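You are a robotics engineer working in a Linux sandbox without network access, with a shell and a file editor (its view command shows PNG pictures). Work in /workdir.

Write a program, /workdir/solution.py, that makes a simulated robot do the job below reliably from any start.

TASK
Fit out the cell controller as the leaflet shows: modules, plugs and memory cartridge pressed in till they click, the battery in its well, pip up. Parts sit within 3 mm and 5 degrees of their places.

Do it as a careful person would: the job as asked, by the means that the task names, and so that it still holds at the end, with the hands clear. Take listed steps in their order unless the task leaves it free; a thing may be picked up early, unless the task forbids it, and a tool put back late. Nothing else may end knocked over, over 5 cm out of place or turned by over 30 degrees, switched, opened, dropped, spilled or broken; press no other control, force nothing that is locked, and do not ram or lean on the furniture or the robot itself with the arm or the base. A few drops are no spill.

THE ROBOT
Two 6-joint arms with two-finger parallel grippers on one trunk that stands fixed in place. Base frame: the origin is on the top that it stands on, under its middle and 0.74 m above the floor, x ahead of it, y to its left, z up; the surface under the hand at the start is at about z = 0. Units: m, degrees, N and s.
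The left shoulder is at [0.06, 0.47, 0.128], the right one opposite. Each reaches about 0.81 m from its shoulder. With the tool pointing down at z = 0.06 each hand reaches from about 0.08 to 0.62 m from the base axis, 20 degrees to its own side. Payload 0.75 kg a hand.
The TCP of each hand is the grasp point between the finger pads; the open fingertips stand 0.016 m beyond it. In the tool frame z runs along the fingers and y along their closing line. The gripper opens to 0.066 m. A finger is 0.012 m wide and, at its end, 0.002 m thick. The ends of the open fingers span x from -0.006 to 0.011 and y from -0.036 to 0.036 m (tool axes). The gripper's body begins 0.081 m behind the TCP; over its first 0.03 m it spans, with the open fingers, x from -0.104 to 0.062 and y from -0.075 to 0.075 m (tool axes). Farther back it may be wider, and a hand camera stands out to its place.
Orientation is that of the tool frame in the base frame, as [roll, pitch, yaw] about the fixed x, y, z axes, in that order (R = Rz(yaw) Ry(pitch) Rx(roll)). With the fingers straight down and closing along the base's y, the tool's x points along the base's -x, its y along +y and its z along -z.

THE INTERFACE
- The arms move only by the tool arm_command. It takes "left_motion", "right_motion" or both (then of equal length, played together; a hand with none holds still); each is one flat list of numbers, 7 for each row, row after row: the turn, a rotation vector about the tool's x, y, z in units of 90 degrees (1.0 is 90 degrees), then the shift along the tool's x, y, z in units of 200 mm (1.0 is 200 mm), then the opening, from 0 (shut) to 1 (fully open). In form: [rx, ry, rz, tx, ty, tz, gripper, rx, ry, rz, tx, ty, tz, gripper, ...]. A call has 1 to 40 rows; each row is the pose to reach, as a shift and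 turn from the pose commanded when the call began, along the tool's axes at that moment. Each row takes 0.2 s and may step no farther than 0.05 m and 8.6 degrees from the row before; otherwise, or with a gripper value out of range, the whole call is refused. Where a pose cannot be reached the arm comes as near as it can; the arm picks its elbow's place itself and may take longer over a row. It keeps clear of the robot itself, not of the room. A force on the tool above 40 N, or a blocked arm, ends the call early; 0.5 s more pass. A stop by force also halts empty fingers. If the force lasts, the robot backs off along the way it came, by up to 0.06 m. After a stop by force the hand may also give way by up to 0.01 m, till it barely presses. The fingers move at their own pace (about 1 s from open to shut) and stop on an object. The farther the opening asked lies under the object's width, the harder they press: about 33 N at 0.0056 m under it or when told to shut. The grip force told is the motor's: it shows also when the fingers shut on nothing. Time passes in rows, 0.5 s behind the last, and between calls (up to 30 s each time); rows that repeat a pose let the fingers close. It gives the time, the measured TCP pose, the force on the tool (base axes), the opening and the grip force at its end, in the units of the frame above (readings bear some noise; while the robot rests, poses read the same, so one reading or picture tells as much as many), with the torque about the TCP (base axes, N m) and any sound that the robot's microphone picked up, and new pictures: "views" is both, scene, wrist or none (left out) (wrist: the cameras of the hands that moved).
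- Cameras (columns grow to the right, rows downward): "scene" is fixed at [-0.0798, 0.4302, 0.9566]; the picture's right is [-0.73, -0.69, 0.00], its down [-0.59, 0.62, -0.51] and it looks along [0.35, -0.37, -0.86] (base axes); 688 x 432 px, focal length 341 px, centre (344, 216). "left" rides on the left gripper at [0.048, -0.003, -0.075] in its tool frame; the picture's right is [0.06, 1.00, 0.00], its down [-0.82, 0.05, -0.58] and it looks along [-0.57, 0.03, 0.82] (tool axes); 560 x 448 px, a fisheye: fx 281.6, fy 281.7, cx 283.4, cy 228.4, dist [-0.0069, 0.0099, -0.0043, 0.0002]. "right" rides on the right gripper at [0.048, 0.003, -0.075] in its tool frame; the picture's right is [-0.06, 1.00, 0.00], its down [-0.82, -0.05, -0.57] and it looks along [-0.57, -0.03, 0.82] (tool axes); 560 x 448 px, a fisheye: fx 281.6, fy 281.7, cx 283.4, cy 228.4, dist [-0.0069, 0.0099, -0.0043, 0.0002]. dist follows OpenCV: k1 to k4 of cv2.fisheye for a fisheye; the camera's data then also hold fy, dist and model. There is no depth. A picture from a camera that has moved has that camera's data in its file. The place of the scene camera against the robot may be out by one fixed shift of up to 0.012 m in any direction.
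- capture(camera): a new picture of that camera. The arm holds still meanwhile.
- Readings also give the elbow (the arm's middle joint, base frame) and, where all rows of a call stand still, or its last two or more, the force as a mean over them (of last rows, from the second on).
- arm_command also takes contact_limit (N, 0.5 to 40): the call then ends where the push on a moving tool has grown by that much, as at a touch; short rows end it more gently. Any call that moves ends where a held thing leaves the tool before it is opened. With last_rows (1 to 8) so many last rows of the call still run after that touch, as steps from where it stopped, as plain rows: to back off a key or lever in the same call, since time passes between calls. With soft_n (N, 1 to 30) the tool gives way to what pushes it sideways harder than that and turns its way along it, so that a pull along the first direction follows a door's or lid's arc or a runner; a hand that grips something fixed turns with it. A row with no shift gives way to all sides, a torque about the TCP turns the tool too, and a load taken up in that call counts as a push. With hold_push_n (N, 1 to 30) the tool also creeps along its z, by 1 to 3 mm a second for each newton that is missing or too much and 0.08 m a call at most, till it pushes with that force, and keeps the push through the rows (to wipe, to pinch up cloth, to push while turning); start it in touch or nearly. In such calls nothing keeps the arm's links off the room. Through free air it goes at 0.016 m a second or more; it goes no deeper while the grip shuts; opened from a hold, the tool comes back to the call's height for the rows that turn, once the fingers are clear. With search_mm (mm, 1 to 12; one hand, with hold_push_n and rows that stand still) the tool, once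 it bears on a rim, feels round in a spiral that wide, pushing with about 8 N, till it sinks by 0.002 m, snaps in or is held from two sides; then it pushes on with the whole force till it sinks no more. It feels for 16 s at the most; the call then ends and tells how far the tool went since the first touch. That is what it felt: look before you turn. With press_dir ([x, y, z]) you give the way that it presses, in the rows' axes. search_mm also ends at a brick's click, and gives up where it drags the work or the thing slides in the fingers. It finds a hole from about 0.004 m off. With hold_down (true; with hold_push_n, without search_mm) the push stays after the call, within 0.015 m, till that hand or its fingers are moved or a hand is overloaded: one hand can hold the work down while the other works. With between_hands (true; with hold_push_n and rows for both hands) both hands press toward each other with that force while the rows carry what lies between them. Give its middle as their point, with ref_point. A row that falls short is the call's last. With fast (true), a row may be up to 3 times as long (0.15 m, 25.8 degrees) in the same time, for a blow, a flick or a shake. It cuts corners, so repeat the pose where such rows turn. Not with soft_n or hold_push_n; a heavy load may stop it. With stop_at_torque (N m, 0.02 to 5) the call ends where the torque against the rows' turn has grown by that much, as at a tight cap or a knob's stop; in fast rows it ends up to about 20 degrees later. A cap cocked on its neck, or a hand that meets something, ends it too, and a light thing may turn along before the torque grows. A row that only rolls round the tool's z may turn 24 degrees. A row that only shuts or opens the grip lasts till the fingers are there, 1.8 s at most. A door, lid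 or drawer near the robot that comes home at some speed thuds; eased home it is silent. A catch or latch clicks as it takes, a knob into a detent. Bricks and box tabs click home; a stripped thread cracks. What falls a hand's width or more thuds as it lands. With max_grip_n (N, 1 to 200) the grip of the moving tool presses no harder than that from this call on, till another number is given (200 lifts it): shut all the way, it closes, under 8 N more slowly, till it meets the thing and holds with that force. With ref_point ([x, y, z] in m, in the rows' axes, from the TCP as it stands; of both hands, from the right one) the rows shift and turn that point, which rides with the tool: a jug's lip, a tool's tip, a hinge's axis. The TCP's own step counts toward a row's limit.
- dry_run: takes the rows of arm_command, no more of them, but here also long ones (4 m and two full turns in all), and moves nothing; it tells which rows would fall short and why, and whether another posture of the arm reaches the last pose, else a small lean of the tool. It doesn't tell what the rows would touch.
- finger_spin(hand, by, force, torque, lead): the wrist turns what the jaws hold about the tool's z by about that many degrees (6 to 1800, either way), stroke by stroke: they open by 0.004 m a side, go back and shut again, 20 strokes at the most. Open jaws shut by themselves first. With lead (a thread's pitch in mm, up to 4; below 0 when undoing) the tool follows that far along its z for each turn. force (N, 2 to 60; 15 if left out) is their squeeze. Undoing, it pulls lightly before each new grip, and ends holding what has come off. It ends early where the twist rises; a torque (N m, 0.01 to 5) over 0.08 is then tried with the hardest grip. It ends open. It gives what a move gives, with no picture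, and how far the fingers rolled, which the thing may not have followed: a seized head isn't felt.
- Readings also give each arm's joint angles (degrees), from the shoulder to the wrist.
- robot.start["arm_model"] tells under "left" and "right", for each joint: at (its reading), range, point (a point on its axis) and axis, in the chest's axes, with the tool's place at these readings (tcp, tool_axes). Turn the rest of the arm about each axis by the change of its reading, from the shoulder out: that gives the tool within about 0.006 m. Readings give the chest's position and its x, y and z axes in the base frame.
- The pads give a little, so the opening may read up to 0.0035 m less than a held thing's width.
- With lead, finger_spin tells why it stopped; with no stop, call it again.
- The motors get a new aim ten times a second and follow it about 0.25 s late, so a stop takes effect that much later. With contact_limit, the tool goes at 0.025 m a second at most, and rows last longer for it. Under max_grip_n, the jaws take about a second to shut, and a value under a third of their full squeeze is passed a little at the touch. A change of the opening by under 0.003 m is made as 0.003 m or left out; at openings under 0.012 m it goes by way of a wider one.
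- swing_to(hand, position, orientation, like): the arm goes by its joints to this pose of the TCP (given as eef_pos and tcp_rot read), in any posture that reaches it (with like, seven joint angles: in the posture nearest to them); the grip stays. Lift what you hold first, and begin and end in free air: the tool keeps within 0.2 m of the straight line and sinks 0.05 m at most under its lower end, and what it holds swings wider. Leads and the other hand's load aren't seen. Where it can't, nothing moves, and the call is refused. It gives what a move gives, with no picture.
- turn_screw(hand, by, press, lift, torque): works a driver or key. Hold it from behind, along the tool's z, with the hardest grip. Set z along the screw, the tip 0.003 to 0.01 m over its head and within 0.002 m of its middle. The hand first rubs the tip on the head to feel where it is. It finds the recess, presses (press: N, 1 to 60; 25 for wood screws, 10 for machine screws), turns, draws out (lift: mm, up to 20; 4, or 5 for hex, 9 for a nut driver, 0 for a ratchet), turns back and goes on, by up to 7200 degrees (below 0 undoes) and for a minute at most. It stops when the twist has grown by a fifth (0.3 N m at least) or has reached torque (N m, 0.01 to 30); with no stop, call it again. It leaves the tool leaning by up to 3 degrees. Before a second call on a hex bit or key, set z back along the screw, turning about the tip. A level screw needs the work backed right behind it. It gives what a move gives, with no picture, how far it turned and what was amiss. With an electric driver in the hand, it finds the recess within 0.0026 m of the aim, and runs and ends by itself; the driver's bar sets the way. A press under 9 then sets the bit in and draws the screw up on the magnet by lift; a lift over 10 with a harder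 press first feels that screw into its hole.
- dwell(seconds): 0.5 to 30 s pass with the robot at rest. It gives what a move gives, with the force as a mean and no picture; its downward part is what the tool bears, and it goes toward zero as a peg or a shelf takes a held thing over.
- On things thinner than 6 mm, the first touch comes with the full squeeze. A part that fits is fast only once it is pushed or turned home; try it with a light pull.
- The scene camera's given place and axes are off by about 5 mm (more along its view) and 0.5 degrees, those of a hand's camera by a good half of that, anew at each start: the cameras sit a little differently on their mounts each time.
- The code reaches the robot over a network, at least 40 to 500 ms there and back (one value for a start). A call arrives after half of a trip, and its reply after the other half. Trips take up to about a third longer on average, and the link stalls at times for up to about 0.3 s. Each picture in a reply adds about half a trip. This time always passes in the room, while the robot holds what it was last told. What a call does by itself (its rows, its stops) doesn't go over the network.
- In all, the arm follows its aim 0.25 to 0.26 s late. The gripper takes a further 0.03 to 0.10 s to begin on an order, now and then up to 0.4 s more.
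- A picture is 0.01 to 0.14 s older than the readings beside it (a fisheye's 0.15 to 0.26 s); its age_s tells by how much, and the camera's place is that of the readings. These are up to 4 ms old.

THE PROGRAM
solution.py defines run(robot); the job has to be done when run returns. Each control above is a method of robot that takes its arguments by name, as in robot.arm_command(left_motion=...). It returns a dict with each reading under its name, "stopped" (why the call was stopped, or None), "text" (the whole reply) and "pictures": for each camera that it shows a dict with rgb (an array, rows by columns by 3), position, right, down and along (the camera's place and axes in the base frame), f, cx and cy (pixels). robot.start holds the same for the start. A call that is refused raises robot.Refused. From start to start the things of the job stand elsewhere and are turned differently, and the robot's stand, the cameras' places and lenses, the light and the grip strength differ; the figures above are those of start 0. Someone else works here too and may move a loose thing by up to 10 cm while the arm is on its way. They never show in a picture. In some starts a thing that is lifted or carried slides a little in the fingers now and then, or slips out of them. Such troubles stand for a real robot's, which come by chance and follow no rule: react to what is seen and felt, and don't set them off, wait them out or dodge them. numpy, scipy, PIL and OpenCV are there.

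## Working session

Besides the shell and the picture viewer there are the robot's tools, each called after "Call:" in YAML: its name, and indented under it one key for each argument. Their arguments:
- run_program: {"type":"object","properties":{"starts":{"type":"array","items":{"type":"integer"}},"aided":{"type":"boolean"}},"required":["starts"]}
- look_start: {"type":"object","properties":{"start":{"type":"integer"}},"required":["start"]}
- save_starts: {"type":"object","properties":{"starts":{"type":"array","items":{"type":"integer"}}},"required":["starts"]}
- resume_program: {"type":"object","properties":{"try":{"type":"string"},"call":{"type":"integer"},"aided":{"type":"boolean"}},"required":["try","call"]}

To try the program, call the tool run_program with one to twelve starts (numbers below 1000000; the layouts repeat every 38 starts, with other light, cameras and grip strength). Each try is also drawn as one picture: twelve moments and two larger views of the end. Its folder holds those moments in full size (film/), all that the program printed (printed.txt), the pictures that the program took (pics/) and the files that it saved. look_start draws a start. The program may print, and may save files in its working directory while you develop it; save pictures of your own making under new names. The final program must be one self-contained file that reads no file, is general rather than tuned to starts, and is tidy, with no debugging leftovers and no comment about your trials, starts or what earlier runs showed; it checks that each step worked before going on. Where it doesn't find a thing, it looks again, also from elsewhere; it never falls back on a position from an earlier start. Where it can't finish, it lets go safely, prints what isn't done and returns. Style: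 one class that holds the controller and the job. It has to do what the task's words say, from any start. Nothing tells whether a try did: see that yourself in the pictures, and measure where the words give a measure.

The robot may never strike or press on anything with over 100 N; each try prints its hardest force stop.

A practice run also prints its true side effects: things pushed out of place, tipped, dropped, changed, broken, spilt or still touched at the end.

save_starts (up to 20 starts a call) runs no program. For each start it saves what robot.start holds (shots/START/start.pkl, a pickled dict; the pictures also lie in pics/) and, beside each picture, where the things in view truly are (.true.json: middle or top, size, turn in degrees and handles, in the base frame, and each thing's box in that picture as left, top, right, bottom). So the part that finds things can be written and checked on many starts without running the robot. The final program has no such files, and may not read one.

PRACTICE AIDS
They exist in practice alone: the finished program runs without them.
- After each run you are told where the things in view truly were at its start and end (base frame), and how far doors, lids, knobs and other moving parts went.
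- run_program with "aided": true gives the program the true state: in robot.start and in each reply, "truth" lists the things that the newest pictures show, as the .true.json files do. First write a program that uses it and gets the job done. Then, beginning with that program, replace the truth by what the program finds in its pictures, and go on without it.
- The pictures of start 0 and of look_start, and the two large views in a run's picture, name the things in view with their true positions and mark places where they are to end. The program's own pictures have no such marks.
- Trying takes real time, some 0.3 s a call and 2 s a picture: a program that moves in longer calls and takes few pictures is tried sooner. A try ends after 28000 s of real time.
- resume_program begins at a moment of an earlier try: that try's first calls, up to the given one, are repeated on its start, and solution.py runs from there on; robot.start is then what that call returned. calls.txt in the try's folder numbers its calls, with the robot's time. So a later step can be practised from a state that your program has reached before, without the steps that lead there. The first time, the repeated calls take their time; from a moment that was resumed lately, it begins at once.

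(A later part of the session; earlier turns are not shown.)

View /workdir/tmp/m.png

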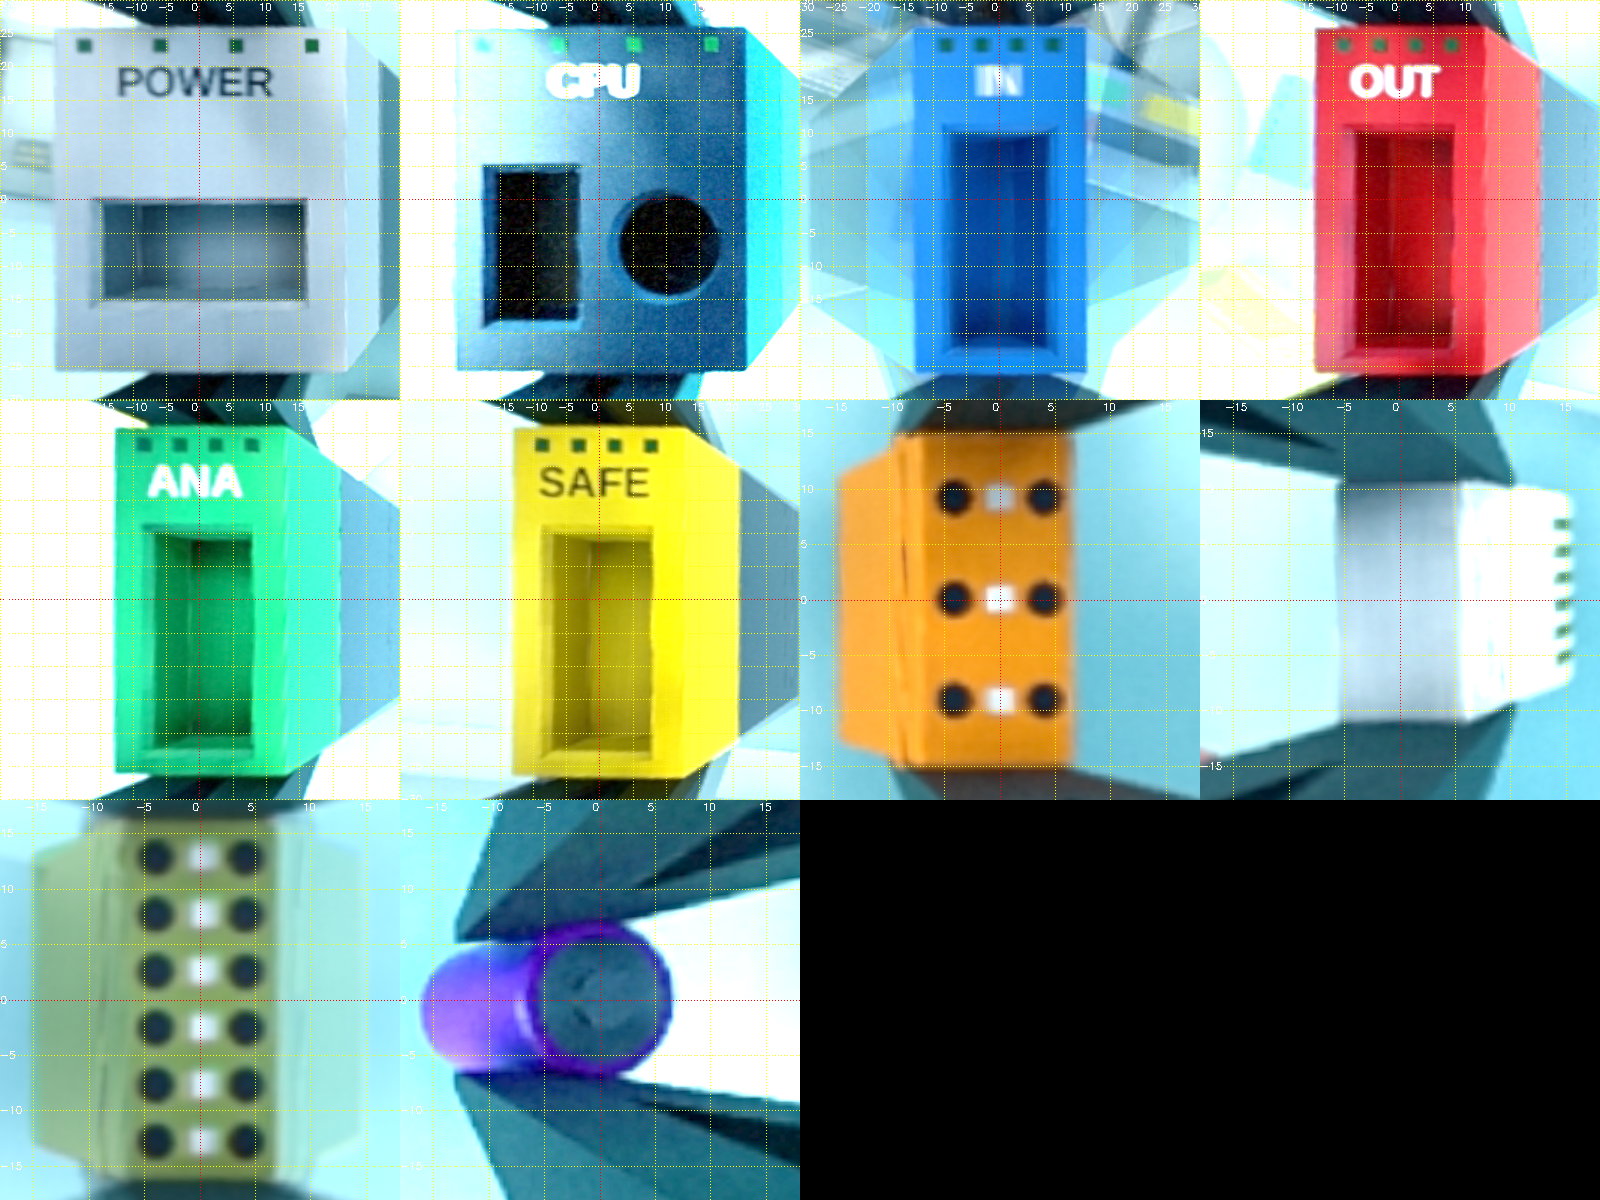

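```bash
cd /workdir && ls && wc -l src/*.py dev/*.py && cat src/a_head.py src/b_arm.py
```

```text
dev
pics
runs
shots
solution.py
src
start0
tmp
   174 src/a_head.py
   230 src/b_arm.py
   203 src/c_eye.py
   136 src/d_parts.py
   335 src/f_work.py
    71 dev/base0.py
    30 dev/cal1.py
    44 dev/cal2.py
    41 dev/cal3.py
    11 dev/cal4.py
    30 dev/col1.py
    16 dev/devbase.py
    18 dev/e1.py
    34 dev/e2.py
    28 dev/e3.py
    40 dev/e4.py
    63 dev/e5.py
    32 dev/e5run.py
    58 dev/e6.py
    21 dev/e6run.py
    57 dev/e7.py
    28 dev/e7run.py
    30 dev/e8run.py
    26 dev/e9run.py
    38 dev/fit0.py
    89 dev/fit1.py
    16 dev/fr1.py
    12 dev/fr2.py
     8 dev/lg.py
    17 dev/mont.py
    40 dev/off.py
    19 dev/p1.py
    24 dev/p2.py
    19 dev/p3.py
    13 dev/p4.py
    18 dev/p5.py
    17 dev/q1.py
    12 dev/q2.py
    12 dev/q3.py
    26 dev/q4.py
    13 dev/q5.py
    21 dev/q6.py
    94 dev/rackba.py
    48 dev/rackba2.py
    31 dev/vis0.py
  2343 total
"""Fits out the cell controller: modules, battery, cartridge and plugs, in the leaflet's order."""
import cv2
import numpy as np
from scipy.spatial.transform import Rotation

MM = 0.001
HANDS = ("left", "right")
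X, Y, Z = np.eye(3)

# The arms. Joint angles are in degrees, with the right arm's signs.
SHOULDER = {"left": np.array([0.06, 0.47, 0.128]), "right": np.array([0.06, -0.47, 0.128])}
JOINT_AXES = (2, 1, 1, 0, 1, 0)
LINKS = np.array([(0, 0, 0), (0.05955, 0, 0.3), (0.3, 0, 0), (0, 0, 0), (0, 0, 0), (0.1997, 0, 0)])
FLANGE = np.array([[0, 0, 1.0], [0, 1, 0], [-1, 0, 0]])
DOWN = np.diag([-1.0, 1.0, -1.0])
JOINT_MIN = np.array([-165, -80, 15, -115, 14, -168])
JOINT_MAX = np.array([165, 65, 170, 115, 121, 168])
SOFTNESS = np.array([0.2, 0.153, 0.127, 0.6, 0.3, 0.5])  # degrees per N m
FRICTION = np.array([0.11, 0.12, 0.38, 0.16, 0.2, 0.15])  # degrees of lag, unloaded
BACKLASH = np.array([0.02, 0.04, 0.1, 0.1, 0.09, 0.05])
# Spread of what is calibrated for each arm: joint offsets, camera mount, seat of the arm.
ARM_SPREAD = np.array([1.2, 0.7, 0.7, 3, 2, 4] + [2, 2.5, 4, 0.25, 0.25, 0.2] + [1, 1.5, 1, 0.3, 0.3, 0.01])
TWIST_UNIT = np.array([MM] * 3 + [np.pi / 180] * 3)

# The hand, in mm along the tool's axes. A finger's sections: z, x from, x to, y from, y to (beyond its pad).
FINGER = np.array([(16.5, -3, 6.5, 0, 2.5), (0, -8.5, 9, 0.5, 10), (-20, -15, 15, 2, 19), (-35, -21, 22, 3, 26),
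                   (-52, -28, 29, 4, 33), (-80, -35, 28, 5, 33)], float)
# The rest: outline in x and z, half its width in y, and how densely it is sampled.
HAND_BODY = (([(-36, -80), (26, -80), (26, -112), (-36, -112)], 75, 14),
             ([(-36, -105), (-55, -100), (-86, -82), (-113, -122), (-80, -142), (-36, -128)], 23, 12),
             ([(26, -84), (40, -78), (52, -73), (62, -88), (46, -96), (26, -91)], 9, 10),
             ([(-40, -112), (32, -112), (32, -235), (-40, -235)], 38, 26))

# The parts: size in mm when upright, with the longer side along y; colour; height of the coloured cap.
PARTS = {"power module": ((44, 52, 58), "light", 18), "processor module": ((44, 52, 58), "dark", 18),
         "input module": ((26, 52, 58), "blue", 18), "output module": ((26, 52, 58), "red", 18),
         "analogue module": ((26, 52, 58), "green", 18), "safety module": ((26, 52, 58), "yellow", 18),
         "backup battery": ((14, 14, 25), "purple", 25), "orange supply plug": ((14, 30, 20), "orange", 20),
         "memory cartridge": ((12, 22, 26), "white", 26), "blue terminal plug": ((14, 32, 20), "blue", 20),
         "red terminal plug": ((14, 32, 20), "red", 20), "green terminal plug": ((14, 32, 20), "green", 20),
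         "yellow terminal plug": ((14, 32, 20), "yellow", 20)}
HALF = {name: np.array(part[0]) * MM / 2 for name, part in PARTS.items()}
CORNERS = np.array([(x, y, z) for x in (-1, 1) for y in (-1, 1) for z in (-1, 1)], float)

# How a part may rest: the turn from upright.
RESTS = {"upright": np.eye(3), "side": np.array([[0, 0, -1.0], [0, 1, 0], [1, 0, 0]]),
         "edge": np.array([[1.0, 0, 0], [0, 0, -1], [0, 1, 0]]), "head": np.diag([1.0, -1, -1])}

# Colours are told apart by linear scores of a pixel's tint: red less green, blue less green, and green, against the table.
COLOURS = {"table": (0, 0, 0, 0), "grey": (94, 50, -18, -7.7), "blue": (19, 126, 7, -10.5), "red": (117, 52, -25, -19.7),
           "green": (-26, -33, -4, -8.3), "yellow": (44, -23, -15, -11.6), "orange": (104, 15, -28, -20.3),
           "purple": (79, 112, -12, -13.2)}

# The rack, in mm: x along the slots, y from the labels to the back, z up from the table.
SLOTS = {"power": -86.5, "processor": -37.5, "input": 2.5, "output": 33.5, "analogue": 64.5, "safety": 95.5}
SLOT_WIDTHS = (44, 44, 26, 26, 26, 26)
LABELS = ("light", "dark", "blue", "red", "green", "yellow")
RACK_TOP, RACK_FLOOR = 22.3, 12.2
# Where each part belongs: its slot, the place of its middle from that slot's, and its turn.
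SEATS = {"power module": ("power", 0, 0, 41.2, 0), "processor module": ("processor", 0, 0, 41.2, 0),
         "input module": ("input", 0, 0, 41.2, 0), "output module": ("output", 0, 0, 41.2, 0),
         "analogue module": ("analogue", 0, 0, 41.2, 0), "safety module": ("safety", 0, 0, 41.2, 0),
         "backup battery": ("processor", 10.8, -6.7, 70, 0), "orange supply plug": ("power", 0, -8, 68, 90),
         "memory cartridge": ("processor", -9.5, -6.7, 70, 0), "blue terminal plug": ("input", 0, -6.1, 68, 0),
         "red terminal plug": ("output", 0, -6.1, 68, 0), "green terminal plug": ("analogue", 0, -6.1, 68, 0),
         "yellow terminal plug": ("safety", 0, -6.1, 68, 0)}
# How far below its top the fingertips take an upright part, in mm.
GRIP_DEPTH = {"module": 26, "battery": 9, "plug": 7, "cartridge": 9}
# A part is turned a quarter by taking it with the hand at one of these tilts and setting it down at the other.
TURNING_TILTS = (35, -55)
# The step in red, green and blue on passing into an area of that colour.
STEPS = {"blue": (-1, 0, 1), "red": (1, -0.5, -0.5), "green": (-0.6, 1, -0.4), "yellow": (0.6, 0.4, -1),
         "light": (1, 1, 1), "dark": (-1, -1, -1), "metal": (1, -0.5, -0.5), "white": (-1, 0, 1), "any": (0, 0, 0)}


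def pose(position=(0, 0, 0), axes=np.eye(3)):
    T = np.eye(4)
    T[:3, :3], T[:3, 3] = axes, position
    return T


def inv(T):
    return pose(-T[:3, :3].T @ T[:3, 3], T[:3, :3].T)


def apply(T, points):
    return points @ T[:3, :3].T + T[:3, 3]


def unit(v):
    return v / (np.linalg.norm(v, axis=-1, keepdims=True) + 1e-12)


def turn(axis, degrees):
    return cv2.Rodrigues(np.radians(degrees) * np.asarray(axis, float))[0]


def from_twist(twist):
    return pose(twist[:3], cv2.Rodrigues(np.asarray(twist[3:], float))[0])


def to_twist(T):
    return np.r_[T[:3, 3], Rotation.from_matrix(T[:3, :3]).as_rotvec()]


def adjoint(T):
    A = np.zeros((6, 6))
    A[:3, :3] = A[3:, 3:] = T[:3, :3]
    A[:3, 3:] = np.cross(T[:3, 3], T[:3, :3].T).T
    return A


def spread(sigmas, T=np.eye(4)):
    """Covariance of a twist, from its sigmas in mm and degrees along the axes of T."""
    A = adjoint(T) * (TWIST_UNIT * sigmas)
    return A @ A.T


def heading(v):
    return np.degrees(np.arctan2(v[1], v[0]))


def chain(q):
    """Joint points, joint axes and tool pose, from the shoulder."""
    point, R, points, axes = np.zeros(3), np.eye(3), [], []
    for axis, angle, link in zip(JOINT_AXES, q - (0, 0, 90, 0, 0, 0), LINKS):
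        points.append(point)
        axes.append(R[:, axis])
        R = R @ turn((X, Y, Z)[axis], angle)
        point = point + R @ link
    return np.array(points), np.array(axes), pose(point, R @ FLANGE)


def solve_joints(T):
    """Joint angles for a tool pose given from the shoulder; the arm stretches where that is too far."""
    wrist = T[:3, 3] - LINKS[5, 0] * T[:3, 2]
    out, far = np.hypot(*wrist[:2]), np.linalg.norm(wrist)
    upper, fore = np.linalg.norm(LINKS[1]), LINKS[2, 0]
    lean = np.arctan2(out, wrist[2]) - np.arccos(min(1, (upper ** 2 + far ** 2 - fore ** 2) / (2 * upper * far)))
    shoulder = np.degrees(lean - np.arctan2(LINKS[1, 0], LINKS[1, 2]))
    forearm = np.degrees(np.arctan2(out - upper * np.sin(lean), wrist[2] - upper * np.cos(lean)))
    M = (turn(Z, heading(wrist)) @ turn(Y, forearm - 90)).T @ T[:3, :3] @ FLANGE.T
    wrist_angles = np.arctan2(M[1, 0], -M[2, 0]), np.arccos(np.clip(M[0, 0], -1, 1)), np.arctan2(M[0, 1], M[0, 2])
    return np.r_[heading(wrist), shoulder, forearm - shoulder, np.degrees(wrist_angles)]


def outline(x0, x1, y0, y1, z, colour="any", step=4):
    """Edge samples round a rectangle given in mm: point, direction, way inward and colour step."""
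    corners = np.array([(x0, y0, z), (x1, y0, z), (x1, y1, z), (x0, y1, z)], float)
    return np.vstack([edge(a, b, np.cross(Z, b - a), colour, step) for a, b in zip(corners, np.roll(corners, -1, 0))])


def edge(a, b, inward, colour="any", step=4):
    length = np.linalg.norm(b - a)
    count = max(1, int((length - 2) / step))
    points = (a + b) / 2 + np.outer((np.arange(count) - (count - 1) / 2) * step, (b - a) / length)
    return np.c_[points * MM, np.tile(np.r_[unit(b - a), unit(inward), unit(np.array(STEPS[colour], float))], (count, 1))]


def box(x0, x1, y0, y1, z0, z1):
    return np.array([(x0, y0, z0), (x1, y1, z1)]) * MM


def resampled(points, step):
    """Points along a polyline, no farther apart than step."""
    points = np.asarray(points, float)
    runs = [np.linspace(a, b, int(np.ceil(np.linalg.norm(b - a) / step)), endpoint=False) for a, b in zip(points, points[1:])]
    return np.vstack(runs + [points[-1:]])


class Trouble(Exception):
    """A step has not worked."""


class Fitter:
    def __init__(self, robot):
        self.robot = robot
        self.reply = robot.start
        self.random = np.random.default_rng(0)
        self.errors = {h: np.zeros(18) for h in HANDS}
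        self.covariance = np.diag(np.r_[ARM_SPREAD, ARM_SPREAD, 100, 100, 20] ** 2)
        self.mount = {h: inv(self.told_pose(h)) @ self.told_camera(robot.start["pictures"][h]) for h in HANDS}
        self.reading = {h: self.told_joints(h) for h in HANDS}
        self.command = {h: self.reading[h].copy() for h in HANDS}
        self.way = {h: np.zeros(6) for h in HANDS}
        self.lash = {h: np.zeros(6) for h in HANDS}
        self.opening = {h: 1.0 for h in HANDS}
        self.table_colour = {h: np.float32([120, 166, 170]) for h in HANDS}
        self.rack = None
        self.leaflet = None
        self.where = {}
        self.fitted = []
        self.held = {h: None for h in HANDS}
        self.finger_points, self.body_points = self.hand_model()
        self.sightings = []
        self.adrift = set(HANDS)

    # ---------------------------------------------------------------- where the arms are

    def told_pose(self, hand):
        axes = Rotation.from_euler("xyz", self.reply[hand + "_tcp_rot"], degrees=True).as_matrix()
        return pose(self.reply[hand + "_eef_pos"], axes)

    def told_joints(self, hand):
        return solve_joints(pose(-SHOULDER[hand]) @ self.told_pose(hand))

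    @staticmethod
    def told_camera(picture):
        u, _, vt = np.linalg.svd(np.array([picture["right"], picture["down"], picture["along"]]).T)
        return pose(picture["position"], u @ vt)

    def seat(self, hand):
        return pose(SHOULDER[hand]) @ from_twist(self.errors[hand][12:] * TWIST_UNIT)

    def lens(self, hand):
        """The camera in the tool's frame."""
        return self.mount[hand] @ from_twist(self.errors[hand][6:12] * TWIST_UNIT)

    def joints(self, hand):
        """The true joint angles."""
        return self.reading[hand] + self.lash[hand] + self.errors[hand][:6]

    def tool(self, hand, q=None):
        return self.seat(hand) @ chain(self.joints(hand) if q is None else q)[2]

    def joints_for(self, hand, T):
        return solve_joints(inv(self.seat(hand)) @ T)

    def within_reach(self, hand, q):
        read = q - self.errors[hand][:6]
        return bool(np.all(read > JOINT_MIN) and np.all(read < JOINT_MAX))

    # ---------------------------------------------------------------- moving

    def take(self, reply):
        self.reply = reply
        for hand in HANDS:
            now = self.told_joints(hand)
            self.lash[hand] = np.clip(self.lash[hand] - (now - self.reading[hand]), -BACKLASH, BACKLASH)
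            self.reading[hand] = now
        return reply

    def order_for(self, hand, q, way, force=np.zeros(3)):
        """The joint command that brings the soft joints to q, moving that way and pressing with that force."""
        points, axes, T = chain(q)
        loads = ((7.8, (points[1] + points[2]) / 2, 2), (7.4, (points[2] + points[4]) / 2, 3),
                 (8.8, T[:3, 3] - 0.11 * T[:3, 2], 6))
        torque = (np.cross(T[:3, 3] - points, -force) * axes).sum(1)
        for weight, centre, carriers in loads:
            torque[:carriers] += (np.cross(centre - points, -weight * Z) * axes).sum(1)[:carriers]
        lag = FRICTION + BACKLASH + np.array([0, 0.09, 0, 0, 0, 0]) * abs(torque)
        return q - self.errors[hand][:6] - SOFTNESS * torque + lag * way

    def rows(self, hand, orders):
        """Joint commands as the rows of a call."""
        back, rows, turned = inv(chain(self.command[hand])[2]), [], np.zeros(3)
        for order in orders:
            twist = to_twist(back @ chain(order)[2])
            turned = min(twist[3:], twist[3:] - 2 * np.pi * unit(twist[3:]), key=lambda v: np.linalg.norm(v - turned))
            rows += [*turned / (np.pi / 2), *twist[:3] / 0.2, self.opening[hand]]
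        return {hand + "_motion": [float(v) for v in rows]}

    def send(self, hand, wanted, views="none", **options):
        """Plays joint commands, in as many rows and calls as they need; tells whether all were played."""
        orders = [self.command[hand]]
        for order in wanted:
            step = to_twist(inv(chain(orders[-1])[2]) @ chain(order)[2])
            count = 1 + int(max(np.linalg.norm(step[:3]) / 0.047, np.linalg.norm(step[3:]) / 0.144))
            orders += list(np.linspace(orders[-1], order, count + 1)[1:])
        for first in range(1, len(orders), 40):
            part = orders[first:first + 40]
            self.take(self.robot.arm_command(views=views if first + 40 >= len(orders) else "none", **self.rows(hand, part), **options))
            self.command[hand] = part[-1]
            if self.reply["stopped"] or "out of reach" in self.reply["text"]:
                self.command[hand] = self.order_for(hand, self.joints(hand), 0)
                self.adrift.add(hand)
                return False
        return True

    def accepted(self, hand, path):
        """Whether the robot would go along that path to its end."""
        orders = [self.order_for(hand, path[int(i)], 0) for i in np.linspace(0, len(path) - 1, 40)]
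        return "fall short" not in self.robot.dry_run(**self.rows(hand, orders))["text"]

    def follow(self, hand, path, speed=1.0, **options):
        """Moves along a dense list of joint angles that begins where the arm is, easing to a halt."""
        poses = [chain(q)[2] for q in path]
        steps = np.array([to_twist(inv(a) @ b) for a, b in zip(poses, poses[1:])])
        cost = np.maximum(np.linalg.norm(steps[:, :3], axis=1) / 0.034, np.linalg.norm(steps[:, 3:], axis=1) / 0.115)
        length = np.r_[0, np.cumsum(cost / speed + 1e-9)]
        marks = np.linspace(0, 1, int(np.ceil(length[-1] + 0.5)) + 1)[1:]
        marks = np.r_[marks[:-1], 1 - 0.5 * marks[0], 1 - 0.15 * marks[0], 1, 1] * length[-1]
        orders, anchor = [], path[0]
        for q in np.array([np.interp(marks, length, column) for column in np.transpose(path)]).T:
            moved = abs(q - anchor) > 0.06
            self.way[hand] = np.where(moved, np.sign(q - anchor), self.way[hand])
            anchor = np.where(moved, q, anchor)
            orders.append(self.order_for(hand, q, self.way[hand]))
        return self.send(hand, orders, **options)

    def line(self, hand, start, end, count=12):
        twist = to_twist(inv(start) @ end)
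        return [self.joints_for(hand, start @ from_twist(twist * s)) for s in np.linspace(0, 1, count + 1)]

    def slide(self, hand, T, speed=0.5, **options):
        return self.follow(hand, self.line(hand, self.tool(hand), T), speed, **options)

    def resume_control(self, hand):
        """Gives the arm an absolute aim where it stands, so that its command is known again."""
        self.command[hand] = self.order_for(hand, self.joints(hand), 0)
        T = pose(SHOULDER[hand]) @ chain(self.command[hand])[2]
        angles = Rotation.from_matrix(T[:3, :3]).as_euler("xyz", degrees=True)
        self.take(self.robot.swing_to(hand=hand, position=T[:3, 3].tolist(), orientation=angles.tolist()))
        self.way[hand] = np.zeros(6)
        self.adrift.discard(hand)

    # ---------------------------------------------------------------- keeping clear

    @staticmethod
    def hand_model():
        sections = resampled(FINGER, 9)
        finger = [(x, y, z) for z, x0, x1, y0, y1 in sections for y in (y0, y1) for x in np.linspace(x0, x1, 2 + int((x1 - x0) / 14))]
        body = [(x, y, z) for profile, half, step in HAND_BODY for x, z in resampled(profile + profile[:1], step)
                for y in np.linspace(-half, half, 2 + int(2 * half / step))]
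        return np.array(finger) * MM, np.array(body) * MM

    def fingers(self, width):
        one = self.finger_points + width / 2 * Y
        return one, one * (1, -1, 1)

    def obstacles(self, hand, ignore=()):
        """What the hand has to keep clear of, as prisms: inverse poses, half sizes and corner radii."""
        prisms = [(pose(), (0, 0, 0.055), 0.052), (pose(), (0, 0, 0.125), 0.042), (pose(), (0, 0, 1), 0.026)]
        for side in HANDS:
            foot = pose(SHOULDER[side] * (1, 1, 0))
            prisms += [(foot, (0, 0, 0.022), 0.103), (foot, (0, 0, 0.17), 0.066)]
        other = HANDS[hand == "left"]
        prisms.append((self.tool(other) @ pose((-0.025, 0, -0.11)), (0.09, 0.078, 0.13), 0))
        if self.rack is not None:
            prisms += [(self.rack @ pose((0, -0.004, 0)), (0.116, 0.038, RACK_TOP * MM), 0),
                       (self.rack @ pose((0, -0.0025, 0)), (0.14, 0.053, 0.005), 0),
                       (pose(self.rack[:3, 3] + 0.88 * Y), (2, 0.2, 1), 0), (pose(self.rack[:3, 3] + 0.75 * X), (0.2, 2, 1), 0)]
        if self.leaflet is not None:
            prisms += [(self.leaflet @ pose((0, side * 0.028, 0.125), turn(X, side * 20)), (0.215, 0.024, 0.145), 0)
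                       for side in (-1, 1)]
        prisms += [(T, HALF[name], 0) for name, T in self.where.items() if name not in ignore]
        return np.array([inv(p[0]) for p in prisms]), np.array([p[1] for p in prisms]), np.array([p[2] for p in prisms])

    def clearance(self, hand, q, obstacles, width=0.066, load=None):
        """How much nearer the arm could come to anything; load: points of a held part in the tool's frame."""
        points, _, T = chain(q)
        local = np.vstack([*self.fingers(width), self.body_points] + ([] if load is None else [load]))
        margin = np.clip(0.0015 + 0.05 * (0.016 - local[:, 2]), 0.0015, 0.006)
        local = apply(T, local)
        upper = unit(points[2])
        folded = np.linalg.norm(local - np.outer(np.clip(local @ upper, 0, 0.26), upper), axis=1).min() - 0.04
        cloud = apply(self.seat(hand), np.vstack([local, np.linspace(points[4], points[2], 10)]))
        margin = np.r_[margin, [0.04] * 10]
        places, halves, radii = obstacles
        middle = apply(self.seat(hand) @ T, -0.1 * Z)
        near = np.linalg.norm(np.maximum(abs(places[:, :3, :3] @ middle + places[:, :3, 3]) - halves, 0), axis=1) - radii
        near = (near < 0.21) | (halves[:, 2] > 0.1)
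        beyond = np.maximum(abs(places[near, :3, :3] @ cloud.T + places[near, :3, 3:]) - halves[near, :, None], 0)
        across = np.maximum(np.hypot(beyond[:, 0], beyond[:, 1]) - radii[near, None], 0)
        gaps = np.minimum(np.hypot(across, beyond[:, 2]).min(0), cloud[:, 2])
        return min((gaps - margin).min(), folded)

    def load(self, hand):
        if self.held[hand] is None:
            return None
        name, T = self.held[hand]
        return apply(T, np.array([(x, y, z) for x in (-1, 0, 1) for y in (-1, -0.5, 0, 0.5, 1) for z in (-1, 0, 1)]) * HALF[name])

    def route(self, hand, start, goal, obstacles, width=0.066, load=None):
        """A clear way between two sets of joint angles: direct, or else over the top."""
        ends = [self.clearance(hand, q, obstacles, width, load) for q in (start, goal)]
        poses = self.tool(hand, start), self.tool(hand, goal)
        low, high = JOINT_MIN + self.errors[hand][:6], JOINT_MAX + self.errors[hand][:6]
        scale = np.array([1, 1, 1, 0.6, 0.6, 0.3])
        for room in (0.02, 0.004):
            for rise, pull in ((0, 0), (0.03, 0), (0.07, 0), (0.07, 0.3), (0.14, 0.3), (0.2, 0.6), (0.3, 0.9), (0.3, 0.2)):
                top = min(max(T[2, 3] for T in poses) + rise, 0.36)
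                vias = [self.joints_for(hand, pose((pull * (0.26 - T[0, 3]), 0, max(top - T[2, 3], 0))) @ T) for T in poses]
                stops = [start, *np.clip(vias, low, high), goal] if rise else [start, goal]
                path = resampled(stops * scale, 2.0) / scale
                count = np.arange(len(path))
                wanted = np.minimum(room, np.minimum(ends[0] + room / 10 * count, ends[1] + room / 10 * count[::-1]) - 0.002)
                if all(self.clearance(hand, path[i], obstacles, width, load) > wanted[i] for i in self.random.permutation(count)):
                    return path
        return None

    def travel(self, hand, T, **options):
        if hand in self.adrift:
            self.resume_control(hand)
        path = self.route(hand, self.joints(hand), self.joints_for(hand, T), self.obstacles(hand),
                          max(0.066 * self.opening[hand], self.reply[hand + "_grip_width"]), self.load(hand))
        if path is None:
            raise Trouble("no clear way")
        self.require(self.follow(hand, path, **options))

    def require(self, done):
        if not done:
            raise Trouble(self.reply["stopped"] or "the arm has fallen short")
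```

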